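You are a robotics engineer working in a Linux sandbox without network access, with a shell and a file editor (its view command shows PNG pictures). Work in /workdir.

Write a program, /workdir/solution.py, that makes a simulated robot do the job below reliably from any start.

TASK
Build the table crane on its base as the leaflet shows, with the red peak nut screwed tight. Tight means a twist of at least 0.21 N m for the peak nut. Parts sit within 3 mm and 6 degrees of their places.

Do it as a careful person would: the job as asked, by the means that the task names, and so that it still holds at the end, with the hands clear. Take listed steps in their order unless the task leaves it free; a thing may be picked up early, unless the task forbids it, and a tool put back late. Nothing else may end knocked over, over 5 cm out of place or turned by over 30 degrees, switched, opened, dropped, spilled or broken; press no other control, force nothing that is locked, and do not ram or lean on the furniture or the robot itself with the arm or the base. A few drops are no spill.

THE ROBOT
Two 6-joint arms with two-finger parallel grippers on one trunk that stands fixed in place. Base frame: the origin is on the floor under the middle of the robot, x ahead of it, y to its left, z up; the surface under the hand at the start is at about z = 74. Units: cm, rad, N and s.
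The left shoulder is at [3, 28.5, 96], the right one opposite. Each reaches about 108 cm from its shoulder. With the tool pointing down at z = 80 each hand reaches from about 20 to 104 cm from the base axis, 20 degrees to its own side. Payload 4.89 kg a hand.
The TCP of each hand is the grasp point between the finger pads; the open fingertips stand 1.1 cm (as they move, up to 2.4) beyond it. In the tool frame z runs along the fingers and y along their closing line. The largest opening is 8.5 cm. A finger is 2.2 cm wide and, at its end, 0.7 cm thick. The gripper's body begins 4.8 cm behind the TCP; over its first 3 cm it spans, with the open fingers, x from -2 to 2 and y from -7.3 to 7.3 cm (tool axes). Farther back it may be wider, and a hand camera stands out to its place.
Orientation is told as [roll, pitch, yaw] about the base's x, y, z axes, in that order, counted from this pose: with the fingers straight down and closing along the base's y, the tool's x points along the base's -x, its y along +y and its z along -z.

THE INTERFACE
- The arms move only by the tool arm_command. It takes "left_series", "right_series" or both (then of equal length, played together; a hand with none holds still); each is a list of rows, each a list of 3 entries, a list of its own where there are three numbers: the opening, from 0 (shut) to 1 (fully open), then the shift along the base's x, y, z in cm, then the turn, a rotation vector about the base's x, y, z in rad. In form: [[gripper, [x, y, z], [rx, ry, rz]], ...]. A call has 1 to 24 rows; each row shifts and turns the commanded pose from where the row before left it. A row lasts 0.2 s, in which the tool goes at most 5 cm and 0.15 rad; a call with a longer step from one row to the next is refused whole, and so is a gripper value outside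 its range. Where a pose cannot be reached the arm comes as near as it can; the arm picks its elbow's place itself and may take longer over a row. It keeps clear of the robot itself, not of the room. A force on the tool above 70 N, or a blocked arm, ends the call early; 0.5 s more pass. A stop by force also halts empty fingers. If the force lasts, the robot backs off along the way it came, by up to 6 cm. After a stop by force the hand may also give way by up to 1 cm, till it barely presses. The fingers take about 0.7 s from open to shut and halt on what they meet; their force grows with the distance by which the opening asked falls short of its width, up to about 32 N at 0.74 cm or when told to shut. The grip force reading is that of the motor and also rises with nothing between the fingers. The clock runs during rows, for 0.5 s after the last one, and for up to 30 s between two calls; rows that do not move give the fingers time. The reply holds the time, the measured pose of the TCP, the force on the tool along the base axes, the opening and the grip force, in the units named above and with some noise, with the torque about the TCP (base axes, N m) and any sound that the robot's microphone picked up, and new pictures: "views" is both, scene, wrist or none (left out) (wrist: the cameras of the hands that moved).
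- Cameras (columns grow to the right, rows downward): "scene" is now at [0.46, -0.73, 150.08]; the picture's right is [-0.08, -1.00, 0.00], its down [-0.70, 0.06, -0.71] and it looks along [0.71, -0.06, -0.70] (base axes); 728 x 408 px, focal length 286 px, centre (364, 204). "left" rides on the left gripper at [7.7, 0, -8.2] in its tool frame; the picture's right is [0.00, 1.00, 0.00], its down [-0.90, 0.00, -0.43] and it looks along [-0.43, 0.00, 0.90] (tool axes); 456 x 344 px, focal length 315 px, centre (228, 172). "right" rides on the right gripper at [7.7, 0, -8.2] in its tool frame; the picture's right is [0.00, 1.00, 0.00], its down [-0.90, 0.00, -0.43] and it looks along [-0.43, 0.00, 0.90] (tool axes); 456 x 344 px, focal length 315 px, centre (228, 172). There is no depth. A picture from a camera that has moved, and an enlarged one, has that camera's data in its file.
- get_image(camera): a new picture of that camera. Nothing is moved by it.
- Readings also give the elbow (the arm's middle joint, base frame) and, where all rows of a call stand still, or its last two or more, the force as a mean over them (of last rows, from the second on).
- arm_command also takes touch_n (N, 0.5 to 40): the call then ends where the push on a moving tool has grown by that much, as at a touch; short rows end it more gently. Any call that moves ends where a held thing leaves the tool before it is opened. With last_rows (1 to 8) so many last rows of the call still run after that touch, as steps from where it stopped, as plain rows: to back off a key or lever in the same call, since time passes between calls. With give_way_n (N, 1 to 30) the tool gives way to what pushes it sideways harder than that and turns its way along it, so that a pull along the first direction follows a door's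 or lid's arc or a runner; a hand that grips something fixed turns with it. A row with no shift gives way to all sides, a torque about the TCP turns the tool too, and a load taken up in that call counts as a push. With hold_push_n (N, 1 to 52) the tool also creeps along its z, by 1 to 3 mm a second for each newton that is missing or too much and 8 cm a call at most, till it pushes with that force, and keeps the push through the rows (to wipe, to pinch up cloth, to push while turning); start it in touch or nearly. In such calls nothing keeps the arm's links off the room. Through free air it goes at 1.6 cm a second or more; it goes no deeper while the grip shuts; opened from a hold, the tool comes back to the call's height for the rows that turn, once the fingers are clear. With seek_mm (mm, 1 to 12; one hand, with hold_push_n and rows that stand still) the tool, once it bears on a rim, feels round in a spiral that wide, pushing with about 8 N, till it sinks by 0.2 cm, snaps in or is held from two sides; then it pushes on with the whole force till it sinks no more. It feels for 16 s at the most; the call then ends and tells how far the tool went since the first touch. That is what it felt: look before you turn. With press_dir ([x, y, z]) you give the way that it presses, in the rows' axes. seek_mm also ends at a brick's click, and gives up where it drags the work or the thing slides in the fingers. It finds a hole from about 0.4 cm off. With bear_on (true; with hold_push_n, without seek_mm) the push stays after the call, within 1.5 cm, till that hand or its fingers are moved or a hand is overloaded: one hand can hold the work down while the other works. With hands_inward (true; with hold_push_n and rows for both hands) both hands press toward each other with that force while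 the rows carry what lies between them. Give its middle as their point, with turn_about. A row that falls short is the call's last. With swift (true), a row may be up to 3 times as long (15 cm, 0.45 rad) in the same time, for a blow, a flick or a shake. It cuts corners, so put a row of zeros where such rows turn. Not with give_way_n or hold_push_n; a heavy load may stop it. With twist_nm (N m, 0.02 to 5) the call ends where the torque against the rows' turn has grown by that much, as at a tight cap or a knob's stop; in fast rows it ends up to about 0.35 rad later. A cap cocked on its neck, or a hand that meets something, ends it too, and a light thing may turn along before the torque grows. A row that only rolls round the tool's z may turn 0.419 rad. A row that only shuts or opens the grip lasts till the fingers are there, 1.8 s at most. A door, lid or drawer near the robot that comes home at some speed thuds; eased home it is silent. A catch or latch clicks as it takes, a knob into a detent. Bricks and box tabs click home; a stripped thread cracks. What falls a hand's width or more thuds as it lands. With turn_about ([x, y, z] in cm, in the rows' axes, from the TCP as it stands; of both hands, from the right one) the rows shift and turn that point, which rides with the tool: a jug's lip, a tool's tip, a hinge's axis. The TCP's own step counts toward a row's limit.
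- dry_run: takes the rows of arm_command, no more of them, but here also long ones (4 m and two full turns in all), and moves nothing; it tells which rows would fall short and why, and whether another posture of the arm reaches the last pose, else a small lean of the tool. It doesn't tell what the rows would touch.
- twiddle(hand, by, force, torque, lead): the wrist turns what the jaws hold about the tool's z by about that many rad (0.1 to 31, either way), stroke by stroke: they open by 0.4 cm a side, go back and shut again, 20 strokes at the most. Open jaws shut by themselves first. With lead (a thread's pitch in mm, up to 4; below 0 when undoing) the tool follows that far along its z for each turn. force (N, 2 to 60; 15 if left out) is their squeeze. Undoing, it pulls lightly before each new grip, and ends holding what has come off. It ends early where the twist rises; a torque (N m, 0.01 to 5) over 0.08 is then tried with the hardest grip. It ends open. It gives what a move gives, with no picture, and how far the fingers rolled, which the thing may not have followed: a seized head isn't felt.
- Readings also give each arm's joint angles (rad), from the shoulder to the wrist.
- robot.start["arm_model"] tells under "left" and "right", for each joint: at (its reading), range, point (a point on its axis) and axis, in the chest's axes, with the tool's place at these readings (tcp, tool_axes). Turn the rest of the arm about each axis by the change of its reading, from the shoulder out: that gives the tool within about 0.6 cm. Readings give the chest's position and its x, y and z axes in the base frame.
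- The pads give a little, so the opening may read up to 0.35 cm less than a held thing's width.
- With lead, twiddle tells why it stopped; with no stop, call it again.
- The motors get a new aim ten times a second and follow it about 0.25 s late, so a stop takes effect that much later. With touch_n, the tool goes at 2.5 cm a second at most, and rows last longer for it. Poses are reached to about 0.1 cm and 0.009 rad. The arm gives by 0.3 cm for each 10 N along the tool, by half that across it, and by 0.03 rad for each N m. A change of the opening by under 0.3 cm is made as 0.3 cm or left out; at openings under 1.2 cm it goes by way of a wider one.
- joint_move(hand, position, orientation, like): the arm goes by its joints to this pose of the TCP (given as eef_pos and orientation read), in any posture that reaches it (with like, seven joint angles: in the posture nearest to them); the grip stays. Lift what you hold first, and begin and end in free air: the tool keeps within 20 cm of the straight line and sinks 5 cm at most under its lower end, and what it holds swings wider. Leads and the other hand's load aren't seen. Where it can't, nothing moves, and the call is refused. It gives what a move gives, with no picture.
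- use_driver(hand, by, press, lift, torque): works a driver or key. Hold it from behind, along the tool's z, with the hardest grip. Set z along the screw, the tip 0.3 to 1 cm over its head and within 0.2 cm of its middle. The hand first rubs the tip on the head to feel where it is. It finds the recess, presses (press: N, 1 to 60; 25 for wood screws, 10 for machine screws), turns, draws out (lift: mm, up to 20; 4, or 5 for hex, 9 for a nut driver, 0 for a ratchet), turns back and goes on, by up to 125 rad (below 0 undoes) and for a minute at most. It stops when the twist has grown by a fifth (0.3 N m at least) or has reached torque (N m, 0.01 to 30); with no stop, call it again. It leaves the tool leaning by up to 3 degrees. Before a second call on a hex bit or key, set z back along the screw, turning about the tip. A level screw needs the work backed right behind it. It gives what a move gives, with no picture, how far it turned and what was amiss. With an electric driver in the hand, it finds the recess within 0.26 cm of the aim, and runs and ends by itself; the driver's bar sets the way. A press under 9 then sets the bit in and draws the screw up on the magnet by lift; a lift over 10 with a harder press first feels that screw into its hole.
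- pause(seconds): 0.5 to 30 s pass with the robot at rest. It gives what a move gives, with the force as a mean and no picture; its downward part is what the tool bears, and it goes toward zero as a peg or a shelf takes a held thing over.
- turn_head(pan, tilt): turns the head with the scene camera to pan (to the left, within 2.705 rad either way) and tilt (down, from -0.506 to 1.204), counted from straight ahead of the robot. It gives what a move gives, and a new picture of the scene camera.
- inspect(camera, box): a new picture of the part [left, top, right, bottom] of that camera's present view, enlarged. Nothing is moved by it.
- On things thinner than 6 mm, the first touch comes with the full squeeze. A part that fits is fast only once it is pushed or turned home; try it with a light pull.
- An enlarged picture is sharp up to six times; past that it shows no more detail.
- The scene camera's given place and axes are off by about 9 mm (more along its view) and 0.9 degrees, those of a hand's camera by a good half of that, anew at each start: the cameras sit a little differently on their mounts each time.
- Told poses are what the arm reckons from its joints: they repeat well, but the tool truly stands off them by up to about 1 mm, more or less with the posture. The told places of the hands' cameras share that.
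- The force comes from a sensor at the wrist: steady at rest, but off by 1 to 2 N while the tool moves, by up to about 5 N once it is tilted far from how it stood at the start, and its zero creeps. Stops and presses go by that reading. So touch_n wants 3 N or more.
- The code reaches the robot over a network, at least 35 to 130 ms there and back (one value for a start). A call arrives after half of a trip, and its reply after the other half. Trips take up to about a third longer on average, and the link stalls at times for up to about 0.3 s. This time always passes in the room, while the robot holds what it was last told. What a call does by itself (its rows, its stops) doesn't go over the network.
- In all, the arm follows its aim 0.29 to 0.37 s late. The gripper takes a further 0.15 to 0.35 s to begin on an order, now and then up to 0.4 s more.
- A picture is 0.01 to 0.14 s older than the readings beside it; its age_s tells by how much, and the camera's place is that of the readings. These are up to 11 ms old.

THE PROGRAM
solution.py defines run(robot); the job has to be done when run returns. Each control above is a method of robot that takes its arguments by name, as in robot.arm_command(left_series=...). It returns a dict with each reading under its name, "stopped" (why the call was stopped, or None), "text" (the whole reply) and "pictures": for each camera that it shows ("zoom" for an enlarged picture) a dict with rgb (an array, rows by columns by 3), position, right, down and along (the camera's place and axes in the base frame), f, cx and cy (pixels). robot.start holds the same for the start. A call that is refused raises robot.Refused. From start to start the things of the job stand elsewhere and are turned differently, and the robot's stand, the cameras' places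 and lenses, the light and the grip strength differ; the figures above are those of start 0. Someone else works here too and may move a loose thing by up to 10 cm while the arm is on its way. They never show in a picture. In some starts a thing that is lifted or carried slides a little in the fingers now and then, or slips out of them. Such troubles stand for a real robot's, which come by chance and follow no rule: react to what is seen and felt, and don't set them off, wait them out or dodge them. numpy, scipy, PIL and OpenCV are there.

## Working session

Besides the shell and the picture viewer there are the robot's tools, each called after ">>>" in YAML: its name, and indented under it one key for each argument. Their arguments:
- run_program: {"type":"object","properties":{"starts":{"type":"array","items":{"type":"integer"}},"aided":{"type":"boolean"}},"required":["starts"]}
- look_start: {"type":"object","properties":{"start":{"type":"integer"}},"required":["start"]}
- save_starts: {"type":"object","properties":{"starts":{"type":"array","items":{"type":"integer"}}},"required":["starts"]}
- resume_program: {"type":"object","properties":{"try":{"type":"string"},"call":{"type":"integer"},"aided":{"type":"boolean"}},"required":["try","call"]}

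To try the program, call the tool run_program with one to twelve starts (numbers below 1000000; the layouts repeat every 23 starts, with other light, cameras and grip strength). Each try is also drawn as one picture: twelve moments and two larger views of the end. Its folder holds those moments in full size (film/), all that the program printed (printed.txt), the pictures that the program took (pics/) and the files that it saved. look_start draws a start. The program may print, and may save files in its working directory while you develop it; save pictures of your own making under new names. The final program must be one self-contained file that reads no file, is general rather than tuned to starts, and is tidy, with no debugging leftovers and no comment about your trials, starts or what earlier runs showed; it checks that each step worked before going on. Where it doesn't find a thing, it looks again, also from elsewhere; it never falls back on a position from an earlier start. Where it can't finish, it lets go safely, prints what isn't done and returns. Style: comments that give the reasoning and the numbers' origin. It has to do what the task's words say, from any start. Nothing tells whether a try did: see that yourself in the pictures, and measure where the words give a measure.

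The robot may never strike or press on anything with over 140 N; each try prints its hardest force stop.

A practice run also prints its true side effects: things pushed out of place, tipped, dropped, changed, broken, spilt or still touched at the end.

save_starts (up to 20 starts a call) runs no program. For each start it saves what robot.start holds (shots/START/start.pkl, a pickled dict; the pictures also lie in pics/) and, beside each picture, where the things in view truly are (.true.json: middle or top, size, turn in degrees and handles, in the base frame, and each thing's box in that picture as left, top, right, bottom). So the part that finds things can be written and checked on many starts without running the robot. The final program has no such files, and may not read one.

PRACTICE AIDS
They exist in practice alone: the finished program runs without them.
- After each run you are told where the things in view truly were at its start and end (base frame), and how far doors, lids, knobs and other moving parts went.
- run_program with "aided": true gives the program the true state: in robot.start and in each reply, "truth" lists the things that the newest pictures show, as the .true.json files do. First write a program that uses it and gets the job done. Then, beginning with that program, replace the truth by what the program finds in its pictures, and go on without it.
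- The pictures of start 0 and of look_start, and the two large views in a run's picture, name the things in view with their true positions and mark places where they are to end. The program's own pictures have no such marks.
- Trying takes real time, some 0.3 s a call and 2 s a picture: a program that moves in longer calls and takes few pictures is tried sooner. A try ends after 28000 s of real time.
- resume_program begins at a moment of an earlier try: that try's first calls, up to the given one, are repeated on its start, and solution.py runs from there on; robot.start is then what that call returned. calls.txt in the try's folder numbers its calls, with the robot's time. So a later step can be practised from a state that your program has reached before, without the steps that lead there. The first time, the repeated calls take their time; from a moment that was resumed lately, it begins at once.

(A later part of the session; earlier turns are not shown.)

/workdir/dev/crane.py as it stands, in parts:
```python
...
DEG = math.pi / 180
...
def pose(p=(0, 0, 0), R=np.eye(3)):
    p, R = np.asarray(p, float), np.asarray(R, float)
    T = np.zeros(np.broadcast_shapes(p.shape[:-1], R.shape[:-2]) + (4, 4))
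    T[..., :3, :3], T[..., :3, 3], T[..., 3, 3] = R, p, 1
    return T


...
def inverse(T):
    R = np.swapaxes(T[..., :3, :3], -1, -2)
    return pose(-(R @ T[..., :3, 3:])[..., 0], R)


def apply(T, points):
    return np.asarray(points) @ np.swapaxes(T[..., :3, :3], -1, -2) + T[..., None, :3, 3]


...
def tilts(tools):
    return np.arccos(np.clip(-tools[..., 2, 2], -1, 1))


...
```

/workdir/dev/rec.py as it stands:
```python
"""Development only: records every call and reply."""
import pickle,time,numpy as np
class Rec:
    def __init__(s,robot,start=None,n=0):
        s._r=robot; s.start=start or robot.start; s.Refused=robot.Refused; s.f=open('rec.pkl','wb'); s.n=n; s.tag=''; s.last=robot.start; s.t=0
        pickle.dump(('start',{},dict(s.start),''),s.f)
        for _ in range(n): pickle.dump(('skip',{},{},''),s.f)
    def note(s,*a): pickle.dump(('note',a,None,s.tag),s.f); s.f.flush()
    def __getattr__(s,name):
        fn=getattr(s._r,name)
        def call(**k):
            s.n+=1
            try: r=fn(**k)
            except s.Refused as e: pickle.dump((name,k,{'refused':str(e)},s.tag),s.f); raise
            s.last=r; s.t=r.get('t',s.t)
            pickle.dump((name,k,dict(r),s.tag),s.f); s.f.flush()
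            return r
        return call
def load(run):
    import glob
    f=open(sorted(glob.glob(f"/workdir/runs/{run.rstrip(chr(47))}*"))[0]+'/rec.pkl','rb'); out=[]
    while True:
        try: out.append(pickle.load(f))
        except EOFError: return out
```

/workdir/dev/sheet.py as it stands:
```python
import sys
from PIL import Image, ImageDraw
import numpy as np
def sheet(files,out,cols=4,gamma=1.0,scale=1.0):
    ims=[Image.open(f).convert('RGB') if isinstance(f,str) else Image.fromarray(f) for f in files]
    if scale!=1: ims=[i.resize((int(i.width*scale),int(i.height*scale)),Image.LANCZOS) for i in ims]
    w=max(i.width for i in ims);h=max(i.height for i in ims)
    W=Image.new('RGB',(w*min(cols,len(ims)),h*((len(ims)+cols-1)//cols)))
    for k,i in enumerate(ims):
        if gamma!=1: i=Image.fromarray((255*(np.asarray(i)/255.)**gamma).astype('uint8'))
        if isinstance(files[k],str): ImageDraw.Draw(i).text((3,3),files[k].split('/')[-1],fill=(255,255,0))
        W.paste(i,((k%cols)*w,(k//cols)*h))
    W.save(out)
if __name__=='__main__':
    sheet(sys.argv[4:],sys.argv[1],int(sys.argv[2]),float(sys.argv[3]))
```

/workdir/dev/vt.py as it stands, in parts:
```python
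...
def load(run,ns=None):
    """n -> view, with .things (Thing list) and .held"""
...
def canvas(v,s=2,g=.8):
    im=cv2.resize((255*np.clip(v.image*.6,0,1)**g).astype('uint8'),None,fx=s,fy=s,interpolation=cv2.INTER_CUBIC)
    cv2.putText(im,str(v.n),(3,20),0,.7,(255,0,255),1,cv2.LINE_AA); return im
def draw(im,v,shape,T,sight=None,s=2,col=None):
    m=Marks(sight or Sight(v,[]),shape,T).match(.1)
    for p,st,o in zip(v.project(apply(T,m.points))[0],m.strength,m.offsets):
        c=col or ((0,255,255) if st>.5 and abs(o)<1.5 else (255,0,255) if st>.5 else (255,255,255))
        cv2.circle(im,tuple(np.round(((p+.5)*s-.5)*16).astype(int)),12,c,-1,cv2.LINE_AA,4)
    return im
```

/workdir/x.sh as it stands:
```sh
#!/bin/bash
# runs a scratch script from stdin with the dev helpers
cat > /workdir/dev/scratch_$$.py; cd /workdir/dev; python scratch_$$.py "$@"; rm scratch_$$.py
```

View /workdir/runs/017_start6/film.png

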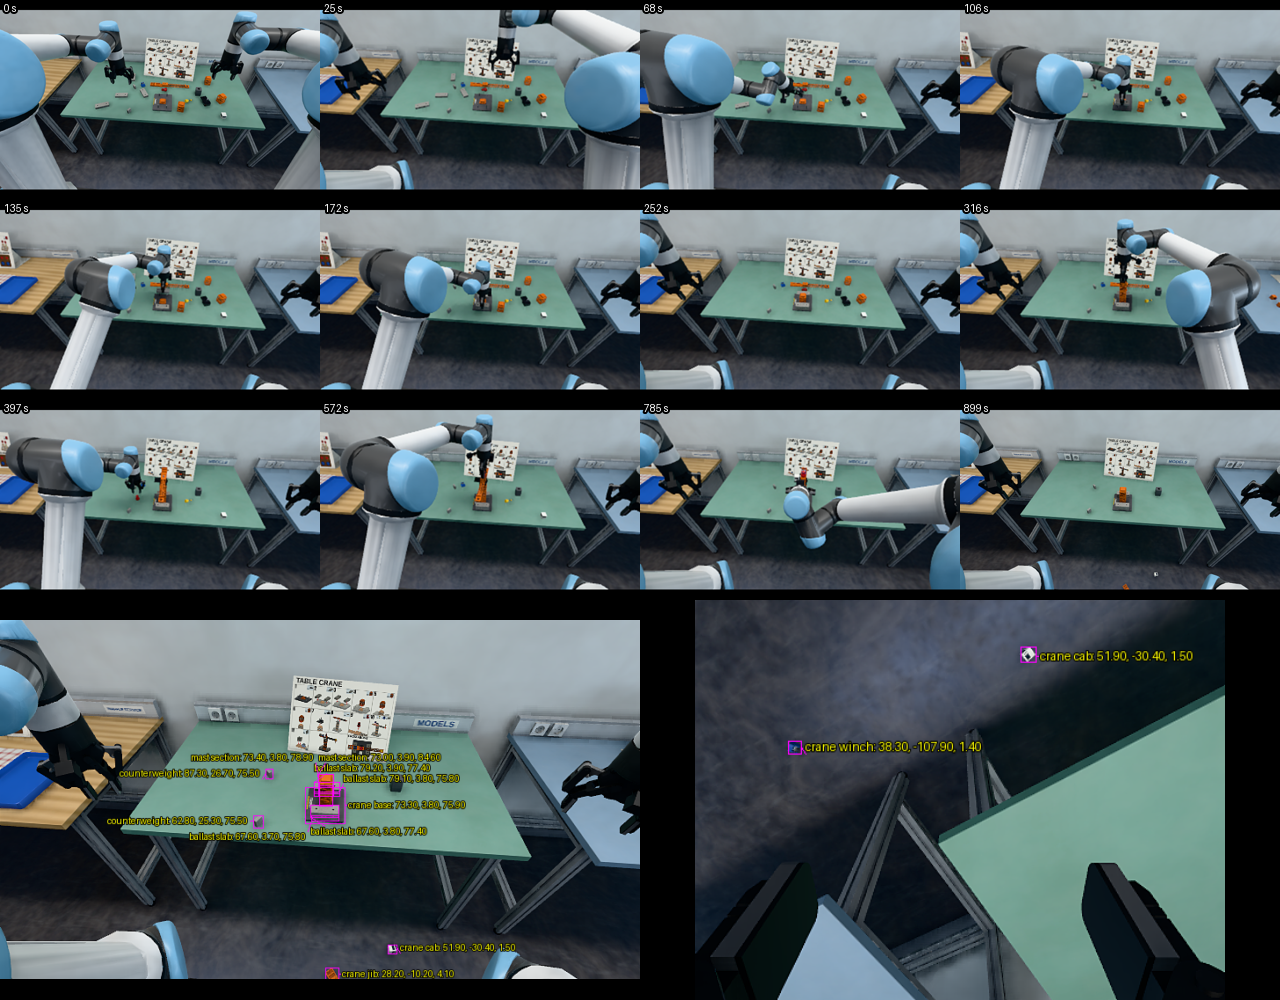

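```bash
cd /workdir; cat dev/show.py; ./x.sh <<'EOF'
from vt import *
ns=[259,262,264,274,284,294,304,314,337,340,342,346]
V=load('017_start6',ns)
ims=[]
for n in ns:
    v=V[n]; im=canvas(v,1.3)
    ims.append(im)
    tr={t['name']:t for t in v.truth} if v.truth else {}
    for k in tr:
        if 'jib' in k or 'hook' in k: print(n,k,{a:b for a,b in tr[k].items() if a not in('name','box','boxes','size')})
cv2.imwrite('/workdir/pics/o.png',np.vstack([np.hstack(ims[i:i+3]) for i in range(0,12,3)])[...,::-1])
EOF
```

```text
import sys; sys.path.insert(0,'/workdir/dev')
import rec,cv2,numpy as np
from sheet import sheet
def pics(run):
    out=[];n=-1
    for name,k,r,tag in rec.load(run):
        if name=='note': continue
        n+=1
        if name in('get_image','inspect'):
            for c,P in r['pictures'].items(): out.append((n,tag,P))
    return out
if __name__=='__main__':
    ims=[]
    for n,tag,P in pics(sys.argv[1]):
        if len(sys.argv)>2 and not(int(sys.argv[2])<=n<=int(sys.argv[3])): continue
        if len(sys.argv)>4 and sys.argv[4] not in tag: continue
        im=(255*(P['rgb']/255.)**.8).astype('uint8').copy(); cv2.putText(im,'%d %s'%(n,tag),(3,14),0,.5,(255,0,255),1,cv2.LINE_AA); ims.append(im)
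    sheet(ims[:24],'/workdir/pics/o.png',4)
259 crane jib {'centre': [69.8, 3.9, 95.2], 'yaw': -179.0, 'tilt': 0, 'foot_top_z': [94.1, 96.3]}
259 hook block {'centre': [56.0, 3.7, 99.1], 'yaw': 79.0, 'tilt': 2, 'foot_top_z': [95.7, 102.4]}
262 crane jib {'centre': [69.8, 3.9, 95.2], 'yaw': -179.0, 'tilt': 0, 'foot_top_z': [94.1, 96.3]}
262 hook block {'centre': [56.0, 3.7, 96.7], 'yaw': 79.0, 'tilt': 2, 'foot_top_z': [93.4, 100.0]}
264 crane jib {'centre': [69.7, 3.8, 95.1], 'yaw': -179.0, 'tilt': 2, 'foot_top_z': [93.5, 96.8]}
264 hook block {'centre': [55.9, 3.7, 93.7], 'yaw': 79.0, 'tilt': 2, 'foot_top_z': [90.4, 97.1]}
274 crane jib {'centre': [69.7, 3.8, 95.1], 'yaw': -179.0, 'tilt': 2, 'foot_top_z': [93.6, 96.7]}
274 hook block {'centre': [56.0, 3.7, 93.8], 'yaw': 79.0, 'tilt': 2, 'foot_top_z': [90.5, 97.1]}
284 crane jib {'centre': [69.6, 3.9, 95.1], 'yaw': -180.0, 'tilt': 3, 'foot_top_z': [93.1, 97.1]}
284 hook block {'centre': [56.2, 3.7, 93.9], 'yaw': 79.0, 'tilt': 2, 'foot_top_z': [90.5, 97.2]}
294 crane jib {'centre': [69.7, 3.8, 95.1], 'yaw': -180.0, 'tilt': 2, 'foot_top_z': [93.5, 96.7]}
294 hook block {'centre': [55.9, 3.8, 93.7], 'yaw': 79.0, 'tilt': 2, 'foot_top_z': [90.4, 97.0]}
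304 crane jib {'centre': [69.7, 3.9, 95.1], 'yaw': -180.0, 'tilt': 2, 'foot_top_z': [93.4, 96.8]}
304 hook block {'centre': [56.0, 3.9, 93.8], 'yaw': 79.0, 'tilt': 2, 'foot_top_z': [90.4, 97.1]}
314 crane jib {'centre': [69.7, 3.9, 95.1], 'yaw': -180.0, 'tilt': 2, 'foot_top_z': [93.6, 96.7]}
314 hook block {'centre': [55.9, 3.8, 93.8], 'yaw': 79.0, 'tilt': 2, 'foot_top_z': [90.4, 97.1]}
337 crane jib {'centre': [69.8, 3.9, 95.2], 'yaw': -180.0, 'tilt': 0, 'foot_top_z': [94.1, 96.3]}
337 hook block {'centre': [56.1, 3.8, 98.9], 'yaw': 79.0, 'tilt': 0, 'foot_top_z': [95.6, 102.2]}
340 crane jib {'centre': [69.8, 3.9, 95.2], 'yaw': -180.0, 'tilt': 0, 'foot_top_z': [94.1, 96.3]}
340 hook block {'centre': [56.1, 3.8, 96.5], 'yaw': 79.0, 'tilt': 1, 'foot_top_z': [93.2, 99.8]}
342 crane jib {'centre': [69.8, 3.9, 95.2], 'yaw': -180.0, 'tilt': 2, 'foot_top_z': [93.5, 96.8]}
342 hook block {'centre': [56.0, 3.8, 93.7], 'yaw': 78.0, 'tilt': 1, 'foot_top_z': [90.4, 97.0]}
346 crane jib {'centre': [27.2, -8.3, 4.1], 'yaw': -159.0, 'tilt': 7, 'foot_top_z': [1.1, 7.2]}
346 hook block {'centre': [14.5, -12.0, 7.4], 'yaw': 130.0, 'tilt': 32, 'foot_top_z': [3.7, 11.1]}
```

View /workdir/pics/o.png

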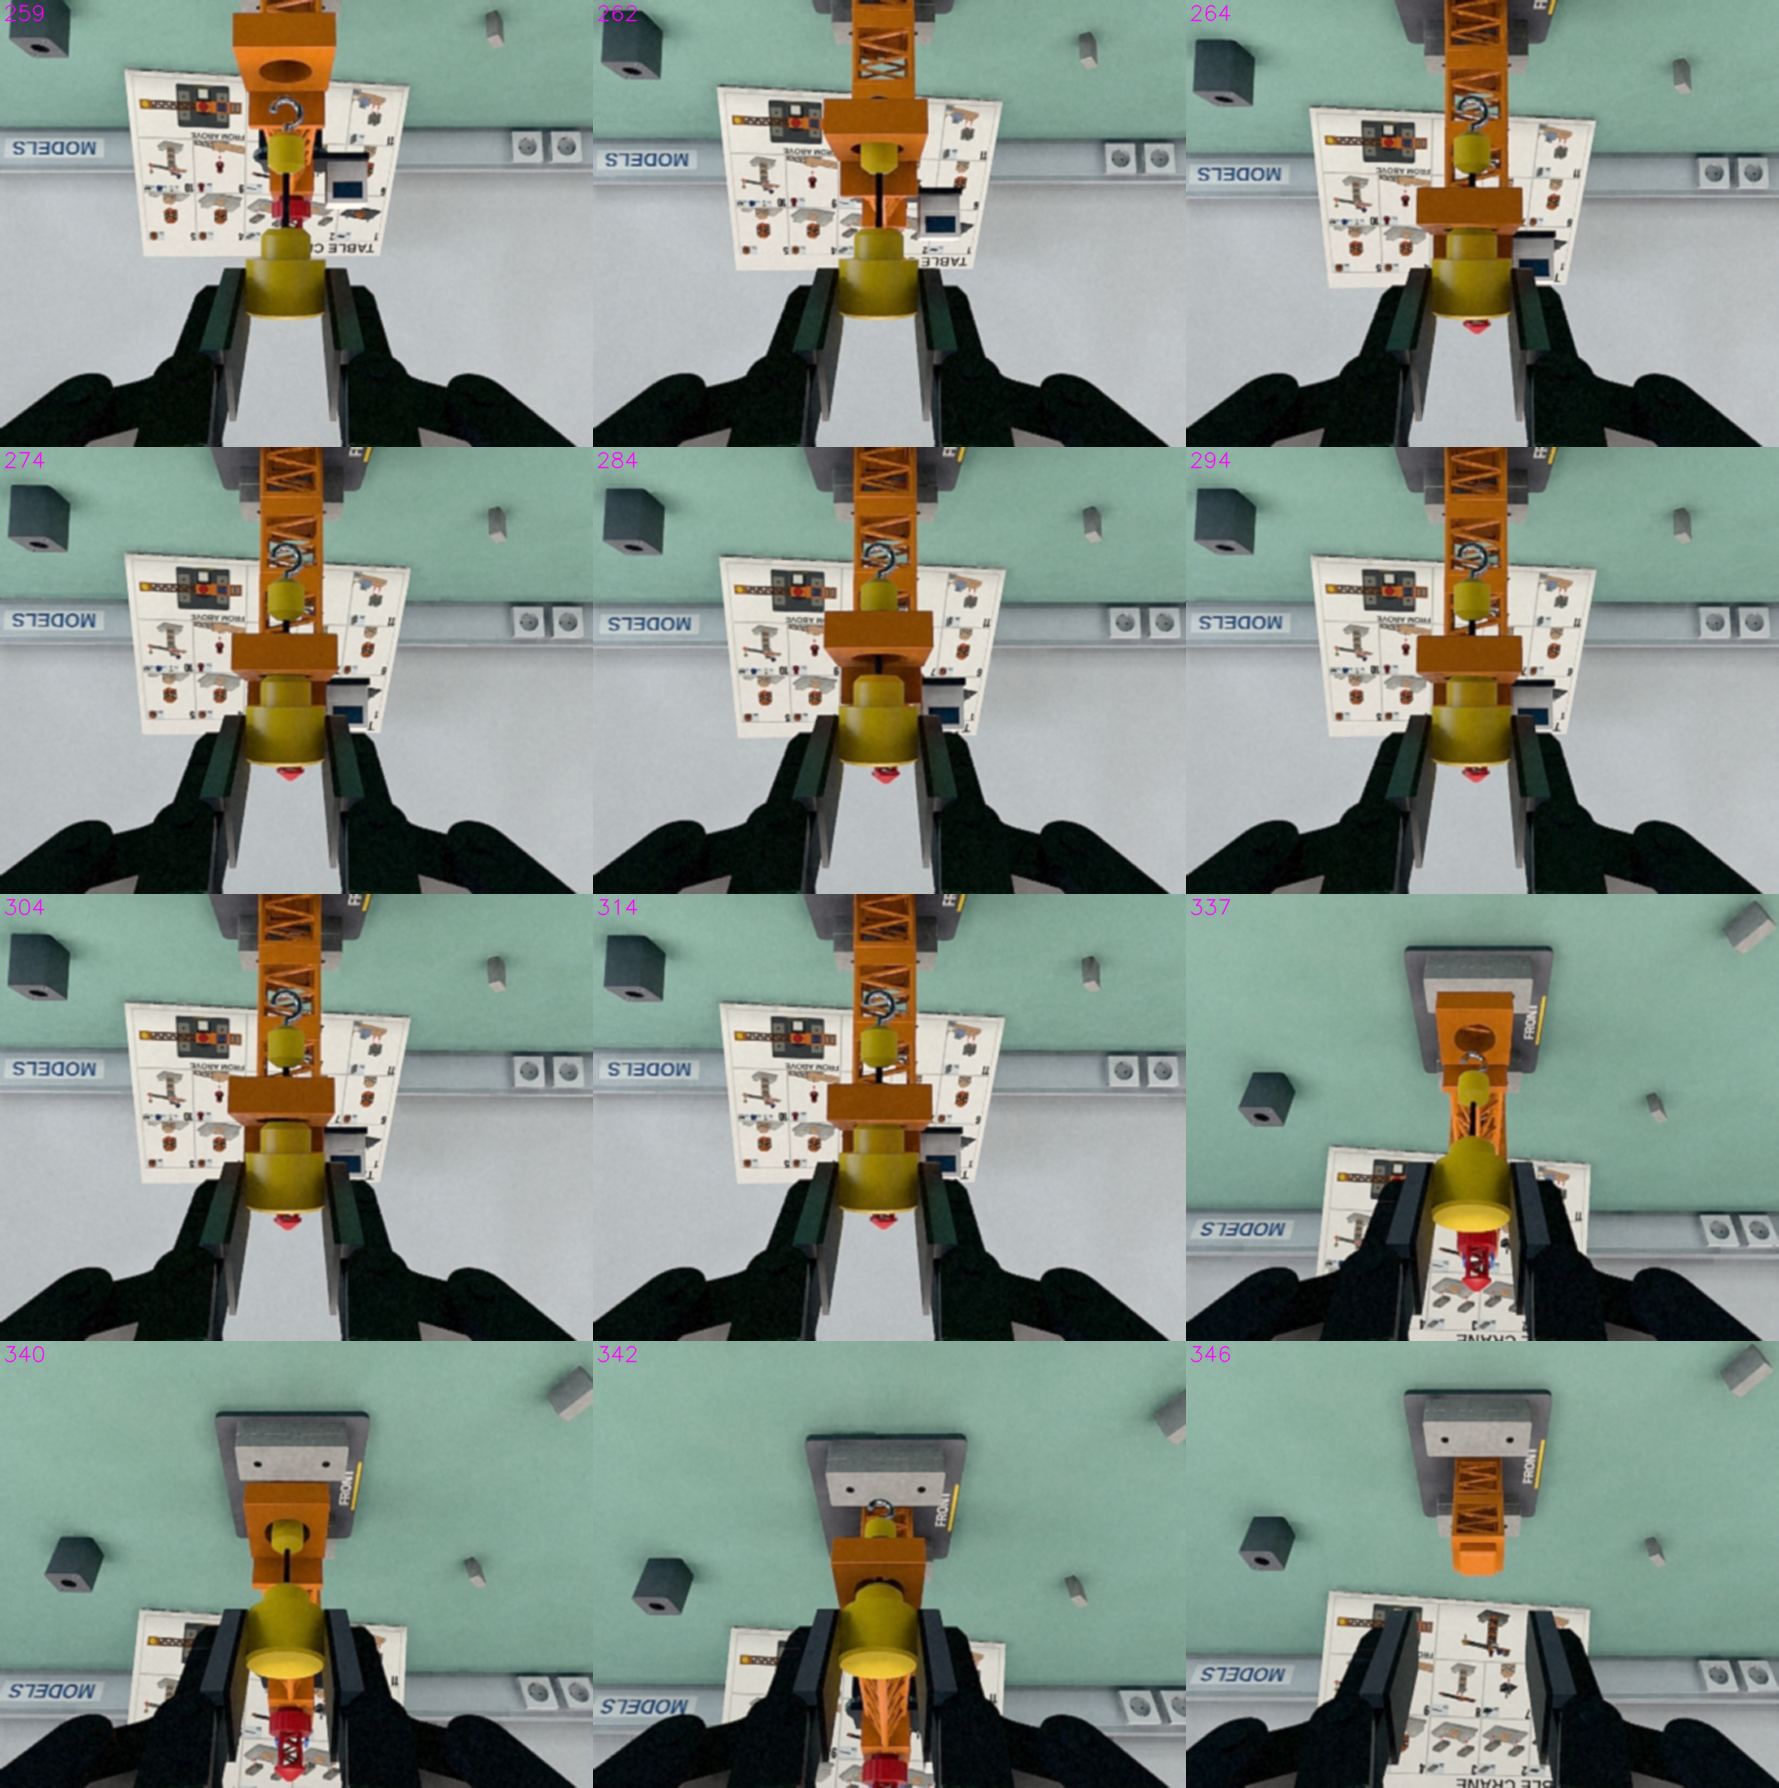

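```bash
cd /workdir; ./x.sh <<'EOF'
from vt import *
def cen(t):
    c=np.vstack([c for c,_ in t.shape.pieces]); m=(c.min(0)+c.max(0))/2
    return apply(t.pose,m[None])[0]
for run in ['017_start6','017_start1/','017_start4','017_start10']:
    V=load(run); print(run)
    for n,v in V.items():
        if v.held is not None and v.held.shape.name=='hook' and v.tag in('ease_in','put_in') and (n<280 or n>330 or run!='017_start6'):
            tr={t['name']:t for t in v.truth}
            jib=[t for t in v.things if t.shape.name=='jib'][0]; base=[t for t in v.things if t.shape.name=='base'][0]
            ax=jib.pose[:3,0]
            print(n,v.hand.side,'tilt %.0f'%(tilts(v.tool)/DEG),'jib',cen(jib).round(2),tr.get('crane jib',{}).get('centre'),tr.get('crane jib',{}).get('tilt'),'hook',cen(v.held).round(2),tr.get('hook block',{}).get('centre'),'jib in base',(inverse(base.pose)@jib.pose)[:3,3].round(2),'ax',ax[:2].round(2))
EOF
```

```text
017_start6
257 right tilt 60 jib [69.74  3.76 95.2 ] [69.8, 3.9, 95.2] 0 hook [ 55.87   3.64 100.02] [56.0, 3.6, 100.0] jib in base [-0.02 -0.04 20.08] ax [-1.   -0.01]
259 right tilt 60 jib [69.75  3.85 95.19] [69.8, 3.9, 95.2] 0 hook [55.9   3.69 99.07] [56.0, 3.7, 99.1] jib in base [-0.04 -0.13 20.09] ax [-1.   -0.01]
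262 right tilt 60 jib [69.74  3.85 95.18] [69.8, 3.9, 95.2] 0 hook [55.84  3.74 96.68] [56.0, 3.7, 96.7] jib in base [-0.02 -0.13 20.09] ax [-1.   -0.01]
264 right tilt 60 jib [69.74  3.85 95.18] [69.7, 3.8, 95.1] 2 hook [55.79  3.72 93.76] [55.9, 3.7, 93.7] jib in base [-0.02 -0.13 20.09] ax [-1.   -0.01]
267 right tilt 60 jib [69.74  3.85 95.18] [69.8, 3.8, 95.2] 0 hook [ 55.85   3.76 100.04] [56.0, 3.7, 100.0] jib in base [-0.02 -0.13 20.09] ax [-1.   -0.01]
269 right tilt 60 jib [69.79  3.87 95.19] [69.8, 3.8, 95.2] 0 hook [55.88  3.7  99.01] [56.0, 3.7, 99.0] jib in base [-0.08 -0.15 20.09] ax [-1.   -0.01]
272 right tilt 60 jib [69.79  3.85 95.2 ] [69.8, 3.8, 95.2] 0 hook [55.85  3.71 96.72] [56.0, 3.7, 96.7] jib in base [-0.08 -0.13 20.1 ] ax [-1.   -0.01]
274 right tilt 60 jib [69.79  3.85 95.2 ] [69.7, 3.8, 95.1] 2 hook [55.84  3.74 93.79] [56.0, 3.7, 93.8] jib in base [-0.08 -0.13 20.1 ] ax [-1.   -0.01]
277 right tilt 60 jib [69.79  3.85 95.2 ] [69.8, 3.8, 95.2] 0 hook [ 55.93   3.75 100.05] [56.1, 3.7, 100.0] jib in base [-0.08 -0.13 20.1 ] ax [-1.   -0.01]
279 right tilt 60 jib [69.82  3.84 95.19] [69.8, 3.8, 95.2] 0 hook [55.9   3.8  99.07] [56.1, 3.8, 99.1] jib in base [-0.1 -0.1 20.1] ax [-1.   -0.01]
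335 right tilt 30 jib [69.73  3.88 95.18] [69.8, 3.9, 95.2] 0 hook [ 55.77   3.9  100.12] [55.9, 3.9, 100.1] jib in base [-0.01 -0.12 20.08] ax [-1.  0.]
337 right tilt 30 jib [69.79  3.81 95.18] [69.8, 3.9, 95.2] 0 hook [55.94  3.84 98.94] [56.1, 3.8, 98.9] jib in base [-0.08 -0.05 20.09] ax [-1.  0.]
340 right tilt 30 jib [69.85  3.81 95.18] [69.8, 3.9, 95.2] 0 hook [56.02  3.83 96.57] [56.1, 3.8, 96.5] jib in base [-0.14 -0.05 20.09] ax [-1.  0.]
342 right tilt 30 jib [69.85  3.81 95.18] [69.8, 3.9, 95.2] 2 hook [55.91  3.82 93.77] [56.0, 3.8, 93.7] jib in base [-0.14 -0.05 20.09] ax [-1.  0.]
017_start1/
301 right tilt 30 jib [ 83.21 -10.14  95.18] [83.2, -10.2, 95.2] 0 hook [ 85.74 -23.77 100.03] [85.8, -23.8, 100.0] jib in base [ 0.03  0.02 20.06] ax [ 0.18 -0.98]
303 right tilt 30 jib [ 83.21 -10.2   95.17] [83.2, -10.2, 95.2] 0 hook [ 85.87 -23.89  99.  ] [85.9, -23.9, 99.0] jib in base [ 0.09  0.02 20.06] ax [ 0.19 -0.98]
306 right tilt 30 jib [ 83.25 -10.17  95.18] [83.2, -10.2, 95.2] 0 hook [ 85.73 -23.79  96.71] [85.7, -23.8, 96.7] jib in base [ 0.07  0.06 20.05] ax [ 0.18 -0.98]
308 right tilt 30 jib [ 83.25 -10.17  95.18] [83.2, -10.2, 95.2] 0 hook [ 85.77 -23.78  93.75] [85.8, -23.8, 93.7] jib in base [ 0.07  0.06 20.05] ax [ 0.18 -0.98]
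017_start4
275 right tilt 40 jib [80.31 -8.25 95.2 ] [80.4, -8.3, 95.2] 0 hook [ 92.6  -14.76 100.11] [92.8, -14.9, 100.1] jib in base [-0.09 -0.04 20.08] ax [ 0.89 -0.46]
277 right tilt 40 jib [80.35 -8.21 95.18] [80.4, -8.3, 95.2] 0 hook [ 92.58 -14.71  99.06] [92.8, -14.8, 99.0] jib in base [-0.08  0.04 20.09] ax [ 0.88 -0.47]
280 right tilt 40 jib [80.36 -8.22 95.17] [80.4, -8.3, 95.2] 0 hook [ 92.71 -14.72  96.55] [92.9, -14.8, 96.5] jib in base [-0.07  0.04 20.07] ax [ 0.88 -0.47]
282 right tilt 40 jib [80.36 -8.22 95.17] [80.5, -8.3, 95.2] 1 hook [ 92.65 -14.74  93.75] [92.9, -14.9, 93.7] jib in base [-0.07  0.04 20.07] ax [ 0.88 -0.47]
017_start10
441 right tilt 50 jib [82.58  8.54 95.32] [82.6, 8.5, 95.2] 0 hook [ 68.71   8.48 100.27] [69.0, 8.5, 100.1] jib in base [ 0.01 -0.02 20.15] ax [-1.   -0.01]
443 right tilt 49 jib [82.65  8.5  95.28] [82.6, 8.5, 95.2] 0 hook [68.74  8.51 99.02] [68.5, 8.5, 99.0] jib in base [-0.07  0.04 20.17] ax [-1. -0.]
446 right tilt 49 jib [82.62  8.51 95.27] [82.6, 8.5, 95.2] 0 hook [68.72  8.59 96.72] [68.6, 8.6, 96.8] jib in base [-0.04  0.03 20.15] ax [-1. -0.]
448 right tilt 49 jib [82.62  8.51 95.27] [82.5, 8.5, 95.2] 0 hook [68.78  8.46 93.74] [68.6, 8.4, 93.8] jib in base [-0.04  0.03 20.15] ax [-1. -0.]
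```

```bash
cd /workdir; echo 4; grep -vE " (built|refit) " runs/017_start4/notes.txt | awk '$1>=225' | cut -c1-150; echo 1; grep -vE " (built|refit) " runs/017_start1/notes.txt | awk '$1>=255' | cut -c1-150
```

```text
4
227   647 1483 twist 0.23 [-0.04 -0.03 20.05] [0.41 -0.14 0.23]
227   647 1484 move left winch True 0.10 0.00 0.00 
231   659 1500 at pick None [0.01 0.02 0.05]
232   661 1503 gap 2.60 2.60
234   665 1512 in hand winch 0.82 [0.00 -0.01 0.09] [0.05 0.00 -0.14] 2.60
236   666 1516 in hand winch 0.83 [-0.00 -0.00 0.00] [0.01 0.01 -0.11] 2.60
237   668 1519 above [0.03 -0.01 1.47]
239   670 1525 ease 0.45 None [0.04 -0.01 0.48] 0.96 0.97 0.03 0.41
243   675 1536 seated winch 0.74 0.83 [-0.04 -0.08 0.15] [-1.42 -0.22 0.04]
243   675 1536 move right cab True 0.46 30.00 30.00 
247   687 1555 at pick None [0.01 -0.05 0.03]
248   688 1558 gap 3.00 3.00
250   693 1571 in hand cab 0.78 [0.04 0.01 0.07] [0.08 0.11 -0.00] 3.00
252   694 1577 in hand cab 0.78 [-0.00 0.00 0.00] [0.07 0.09 0.01] 3.00
253   696 1580 above [0.03 -0.05 1.72]
255   698 1588 ease 0.45 stopped in row 9 (right hand): the force on the  [0.05 -0.03 0.88] 0.81 0.82 0.07 0.46
258   701 1597 in hand cab 0.77 [-0.00 0.00 -0.00] [0.05 0.12 0.01] 3.00
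260   702 1602 in hand cab 0.78 [-0.00 0.00 0.00] [0.03 0.08 0.02] 3.00
261   704 1606 above [-0.01 0.02 1.76]
263   706 1619 ease 0.45 None [-0.01 0.00 0.46] 0.79 0.83 0.06 0.43
267   712 1632 seated cab 0.89 1.00 [-0.01 -0.06 0.04] [0.18 -0.06 0.54]
267   712 1633 move right hook True 0.99 40.00 38.92 
271   722 1646 at pick None [-0.03 0.04 0.02]
272   723 1649 gap 2.35 2.40
275   730 1669 in hand hook 0.84 [-0.00 0.02 0.00] [0.01 0.02 -0.01] 2.35
277   732 1673 in hand hook 0.85 [0.00 -0.00 0.01] [-0.01 0.02 0.01] 2.35
278   734 1676 above [0.08 0.04 5.73]
280   738 1688 ease 3.30 None [0.06 0.05 3.23] 0.87 0.85 0.05 0.23
282   743 1704 ease 0.45 None [0.04 0.03 0.43] 0.87 0.84 0.09 0.27
286   748 1718 seated hook 0.88 0.45 [0.05 -0.05 0.06] [0.35 0.33 0.36]
286   748 1719 move left counterweight True 0.11 0.00 0.00 
290   761 1738 at pick None [0.03 0.04 0.03]
291   762 1740 gap 2.80 2.80
293   766 1747 in hand counterweight 0.75 [0.00 -0.00 0.07] [-0.04 -0.09 0.05] 2.80
295   767 1750 in hand counterweight 0.65 [0.00 0.00 -0.01] [0.01 -0.05 -0.00] 2.80
296   768 1753 above [0.00 -0.07 1.49]
298   771 1760 ease 0.45 None [0.02 0.04 0.43] 0.89 0.86 0.00 0.27
302   776 1771 seated counterweight 0.87 0.76 [0.00 0.04 -0.03] [0.57 -0.02 0.52]
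302   776 1772 move left counterweight True 0.15 0.00 0.00 
305   785 1784 at pick None [-0.03 -0.06 0.00]
306   786 1786 gap 2.80 2.80
308   790 1796 in hand counterweight 0.80 [-0.49 0.00 1.53] [0.06 9.24 0.05] 2.80
310   792 1800 in hand counterweight 0.73 [-0.38 0.04 -0.73] [0.01 -1.88 -0.07] 2.80
311   794 1803 above [0.06 -0.01 1.50]
313   796 1808 ease 0.45 None [-0.01 -0.00 0.37] 0.90 0.74 0.06 0.17
317   801 1821 seated counterweight 0.86 0.77 [0.06 0.02 0.06] [0.40 0.60 0.36]
321   806 1830 twist -0.06 [-0.06 0.03 20.13] [0.24 0.10 -0.06]
1
260   697 1659 twist -0.25 [0.05 0.05 20.06] [0.54 0.23 -0.26]
260   697 1660 move left winch True 0.28 10.00 10.00 
264   710 1678 at pick None [-0.04 0.05 0.05]
265   711 1680 gap 2.60 2.60
268   718 1694 in hand winch 0.85 [0.02 0.01 0.10] [-0.05 0.01 0.02] 2.60
270   720 1697 in hand winch 0.85 [0.00 0.01 0.01] [0.02 0.02 0.06] 2.60
271   721 1700 above [-0.02 0.05 1.45]
273   724 1708 ease 0.45 None [-0.03 -0.06 0.51] 0.89 0.89 0.03 0.40
277   729 1720 seated winch 0.71 0.82 [-0.05 -0.12 0.11] [-1.68 -0.46 -0.30]
277   729 1721 move right cab True 1.16 0.00 0.00 
281   743 1741 at pick None [0.03 -0.03 -0.07]
282   744 1742 gap 3.00 3.00
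285   751 1756 in hand cab 0.82 [0.00 0.02 0.06] [-0.02 0.03 -0.01] 3.00
287   753 1760 in hand cab 0.82 [0.00 -0.00 -0.00] [-0.01 0.02 -0.01] 3.00
288   754 1763 above [-0.08 0.09 1.68]
290   757 1774 ease 0.45 None [0.05 -0.01 0.46] 0.84 0.84 0.03 0.33
294   762 1788 seated cab 0.90 1.00 [0.03 -0.09 0.10] [-0.36 -0.17 0.19]
294   762 1788 move right hook True 1.13 30.00 49.66 
297   770 1802 at pick None [-0.04 0.01 -0.01]
298   772 1803 gap 2.35 2.40
301   780 1822 in hand hook 0.89 [0.01 0.01 0.02] [0.01 0.04 0.00] 2.35
303   782 1826 in hand hook 0.89 [-0.00 0.00 0.00] [0.03 0.03 -0.02] 2.35
304   784 1829 above [-0.05 0.04 5.66]
306   788 1836 ease 3.30 None [-0.02 0.05 3.33] 0.84 0.80 0.01 0.23
308   793 1846 ease 0.45 None [-0.03 0.02 0.38] 0.84 0.71 0.02 0.22
312   798 1859 seated hook 0.94 0.47 [-0.02 -0.00 0.07] [0.02 0.46 -0.52]
312   798 1859 move left counterweight True 0.21 0.00 0.00 
316   810 1876 at pick None [0.00 -0.01 0.01]
317   811 1879 gap 2.80 2.80
319   815 1887 in hand counterweight 0.91 [-0.00 0.01 0.02] [0.02 0.08 -0.06] 2.80
321   816 1890 in hand counterweight 0.88 [-0.00 -0.01 -0.02] [-0.00 0.08 -0.03] 2.80
322   818 1892 above [-0.03 -0.03 1.55]
324   820 1901 ease 0.45 None [0.00 -0.04 0.50] 0.88 0.86 0.03 0.24
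328   826 1916 seated counterweight 0.84 0.76 [0.04 -0.01 -0.02] [-0.11 0.19 -0.25]
328   826 1917 move left counterweight True 0.51 0.00 0.00 
331   836 1932 at pick None [0.01 -0.01 -0.02]
332   838 1934 gap 2.80 2.80
335   845 1949 in hand counterweight 0.86 [-0.00 0.01 -0.03] [-0.01 0.11 0.00] 2.80
335   845 1949 !! Step 15: as the counterweight sits in the fingers, the hand has no room at its place.
337   849 1958 in hand counterweight 0.89 [-0.00 0.01 -0.00] [-0.05 0.05 0.05] 2.80
338   852 1965 down stopped in row 14 (left hand): the force on the  [-0.06 -0.04 0.03]
349   868 1994 move left counterweight True 0.43 10.00 9.45 
352   875 2002 at pick None [-0.09 -0.03 -0.02]
353   876 2004 gap 2.80 2.80
356   884 2022 in hand counterweight 0.95 [-0.04 0.02 0.19] [0.05 0.11 -0.08] 2.80
358   886 2026 in hand counterweight 0.87 [0.00 -0.02 -0.01] [0.05 0.01 -0.05] 2.80
359   888 2029 above [0.05 -0.03 1.51]
361   890 2044 ease 0.45 None [-0.02 0.02 0.52] 0.67 0.63 0.06 0.23
365   896 2072 seated counterweight 0.84 0.67 [-0.00 -0.00 -0.24] [-0.05 -0.10 -0.42]
369   903 2091 twist -0.57 [0.03 -0.03 20.06] [0.76 -0.06 -0.57]
```

```bash
cd /workdir; ./x.sh <<'EOF'
from vt import *
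ns=[304,308,310,313,317,319,321]
V=load('017_start4',ns)
ims=[]
for n in V:
    v=V[n]; im=canvas(v,1.5)
    if v.held is not None: draw(im,v,v.held.shape,v.held.pose,s=1.5)
    ims.append(im)
    for t in v.truth:
        if 'jib' in t['name'] or 'weight' in t['name']: print(n,{a:b for a,b in t.items() if a not in('box','boxes','size')})
    print(v.tool[:3,3], v.held and v.held.middle)
ims+=[0*im]*2
cv2.imwrite('/workdir/pics/o.png',np.vstack([np.hstack(ims[i:i+3]) for i in range(0,6,3)])[...,::-1])
EOF
```

```text
304 {'name': 'crane jib', 'centre': [80.4, -8.3, 95.2], 'yaw': -28.0, 'tilt': 0, 'foot_top_z': [94.1, 96.3]}
304 {'name': 'counterweight', 'centre': [69.3, -2.3, 96.0], 'yaw': -28.0, 'tilt': 0, 'foot_top_z': [94.5, 97.5]}
304 {'name': 'counterweight', 'centre': [72.0, 9.6, 75.5], 'yaw': 44.0, 'tilt': 0, 'foot_top_z': [74.0, 77.0]}
[72.048  9.687 83.414] None
308 {'name': 'crane jib', 'centre': [80.4, -8.3, 95.2], 'yaw': -28.0, 'tilt': 0, 'foot_top_z': [94.1, 96.3]}
308 {'name': 'counterweight', 'centre': [69.3, -2.3, 96.0], 'yaw': -28.0, 'tilt': 0, 'foot_top_z': [94.5, 97.5]}
308 {'name': 'counterweight', 'centre': [67.8, -1.6, 101.5], 'yaw': -28.0, 'tilt': 1, 'foot_top_z': [100.0, 103.1]}
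[ 67.708  -1.513 103.494] [ 67.709  -1.519 101.531]
310 {'name': 'crane jib', 'centre': [80.4, -8.3, 95.2], 'yaw': -28.0, 'tilt': 0, 'foot_top_z': [94.1, 96.3]}
310 {'name': 'counterweight', 'centre': [69.3, -2.3, 96.0], 'yaw': -28.0, 'tilt': 0, 'foot_top_z': [94.5, 97.5]}
310 {'name': 'counterweight', 'centre': [67.4, -1.4, 98.9], 'yaw': -28.0, 'tilt': 8, 'foot_top_z': [97.3, 100.5]}
[ 67.078  -1.203 100.784] [67.721 -1.55  97.386]
313 {'name': 'crane jib', 'centre': [80.4, -8.3, 95.2], 'yaw': -28.0, 'tilt': 0, 'foot_top_z': [94.1, 96.3]}
313 {'name': 'counterweight', 'centre': [69.3, -2.3, 96.0], 'yaw': -28.0, 'tilt': 0, 'foot_top_z': [94.5, 97.5]}
313 {'name': 'counterweight', 'centre': [67.1, -1.3, 97.0], 'yaw': -28.0, 'tilt': 6, 'foot_top_z': [95.5, 98.6]}
[66.818 -1.093 98.924] [67.738 -1.532 96.302]
317 {'name': 'crane jib', 'centre': [80.4, -8.3, 95.2], 'yaw': -28.0, 'tilt': 0, 'foot_top_z': [94.1, 96.3]}
317 {'name': 'counterweight', 'centre': [69.4, -2.4, 96.0], 'yaw': -28.0, 'tilt': 8, 'foot_top_z': [94.5, 97.6]}
317 {'name': 'counterweight', 'centre': [68.1, -1.7, 96.3], 'yaw': -28.0, 'tilt': 22, 'foot_top_z': [94.7, 97.9]}
[ 66.748  -1.093 104.744] None
319 {'name': 'crane jib', 'centre': [80.4, -8.3, 95.2], 'yaw': -28.0, 'tilt': 0, 'foot_top_z': [94.1, 96.3]}
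319 {'name': 'counterweight', 'centre': [69.4, -2.4, 96.0], 'yaw': -28.0, 'tilt': 8, 'foot_top_z': [94.5, 97.6]}
319 {'name': 'counterweight', 'centre': [68.1, -1.7, 96.3], 'yaw': -28.0, 'tilt': 22, 'foot_top_z': [94.7, 97.9]}
[ 71.508  -0.423 112.924] None
321 {'name': 'crane jib', 'centre': [80.4, -8.3, 95.2], 'yaw': -28.0, 'tilt': 0, 'foot_top_z': [94.1, 96.3]}
321 {'name': 'counterweight', 'centre': [69.4, -2.4, 96.0], 'yaw': -28.0, 'tilt': 8, 'foot_top_z': [94.5, 97.6]}
321 {'name': 'counterweight', 'centre': [68.1, -1.7, 96.3], 'yaw': -28.0, 'tilt': 22, 'foot_top_z': [94.7, 97.9]}
[ 70.168  -3.063 113.284] None
```

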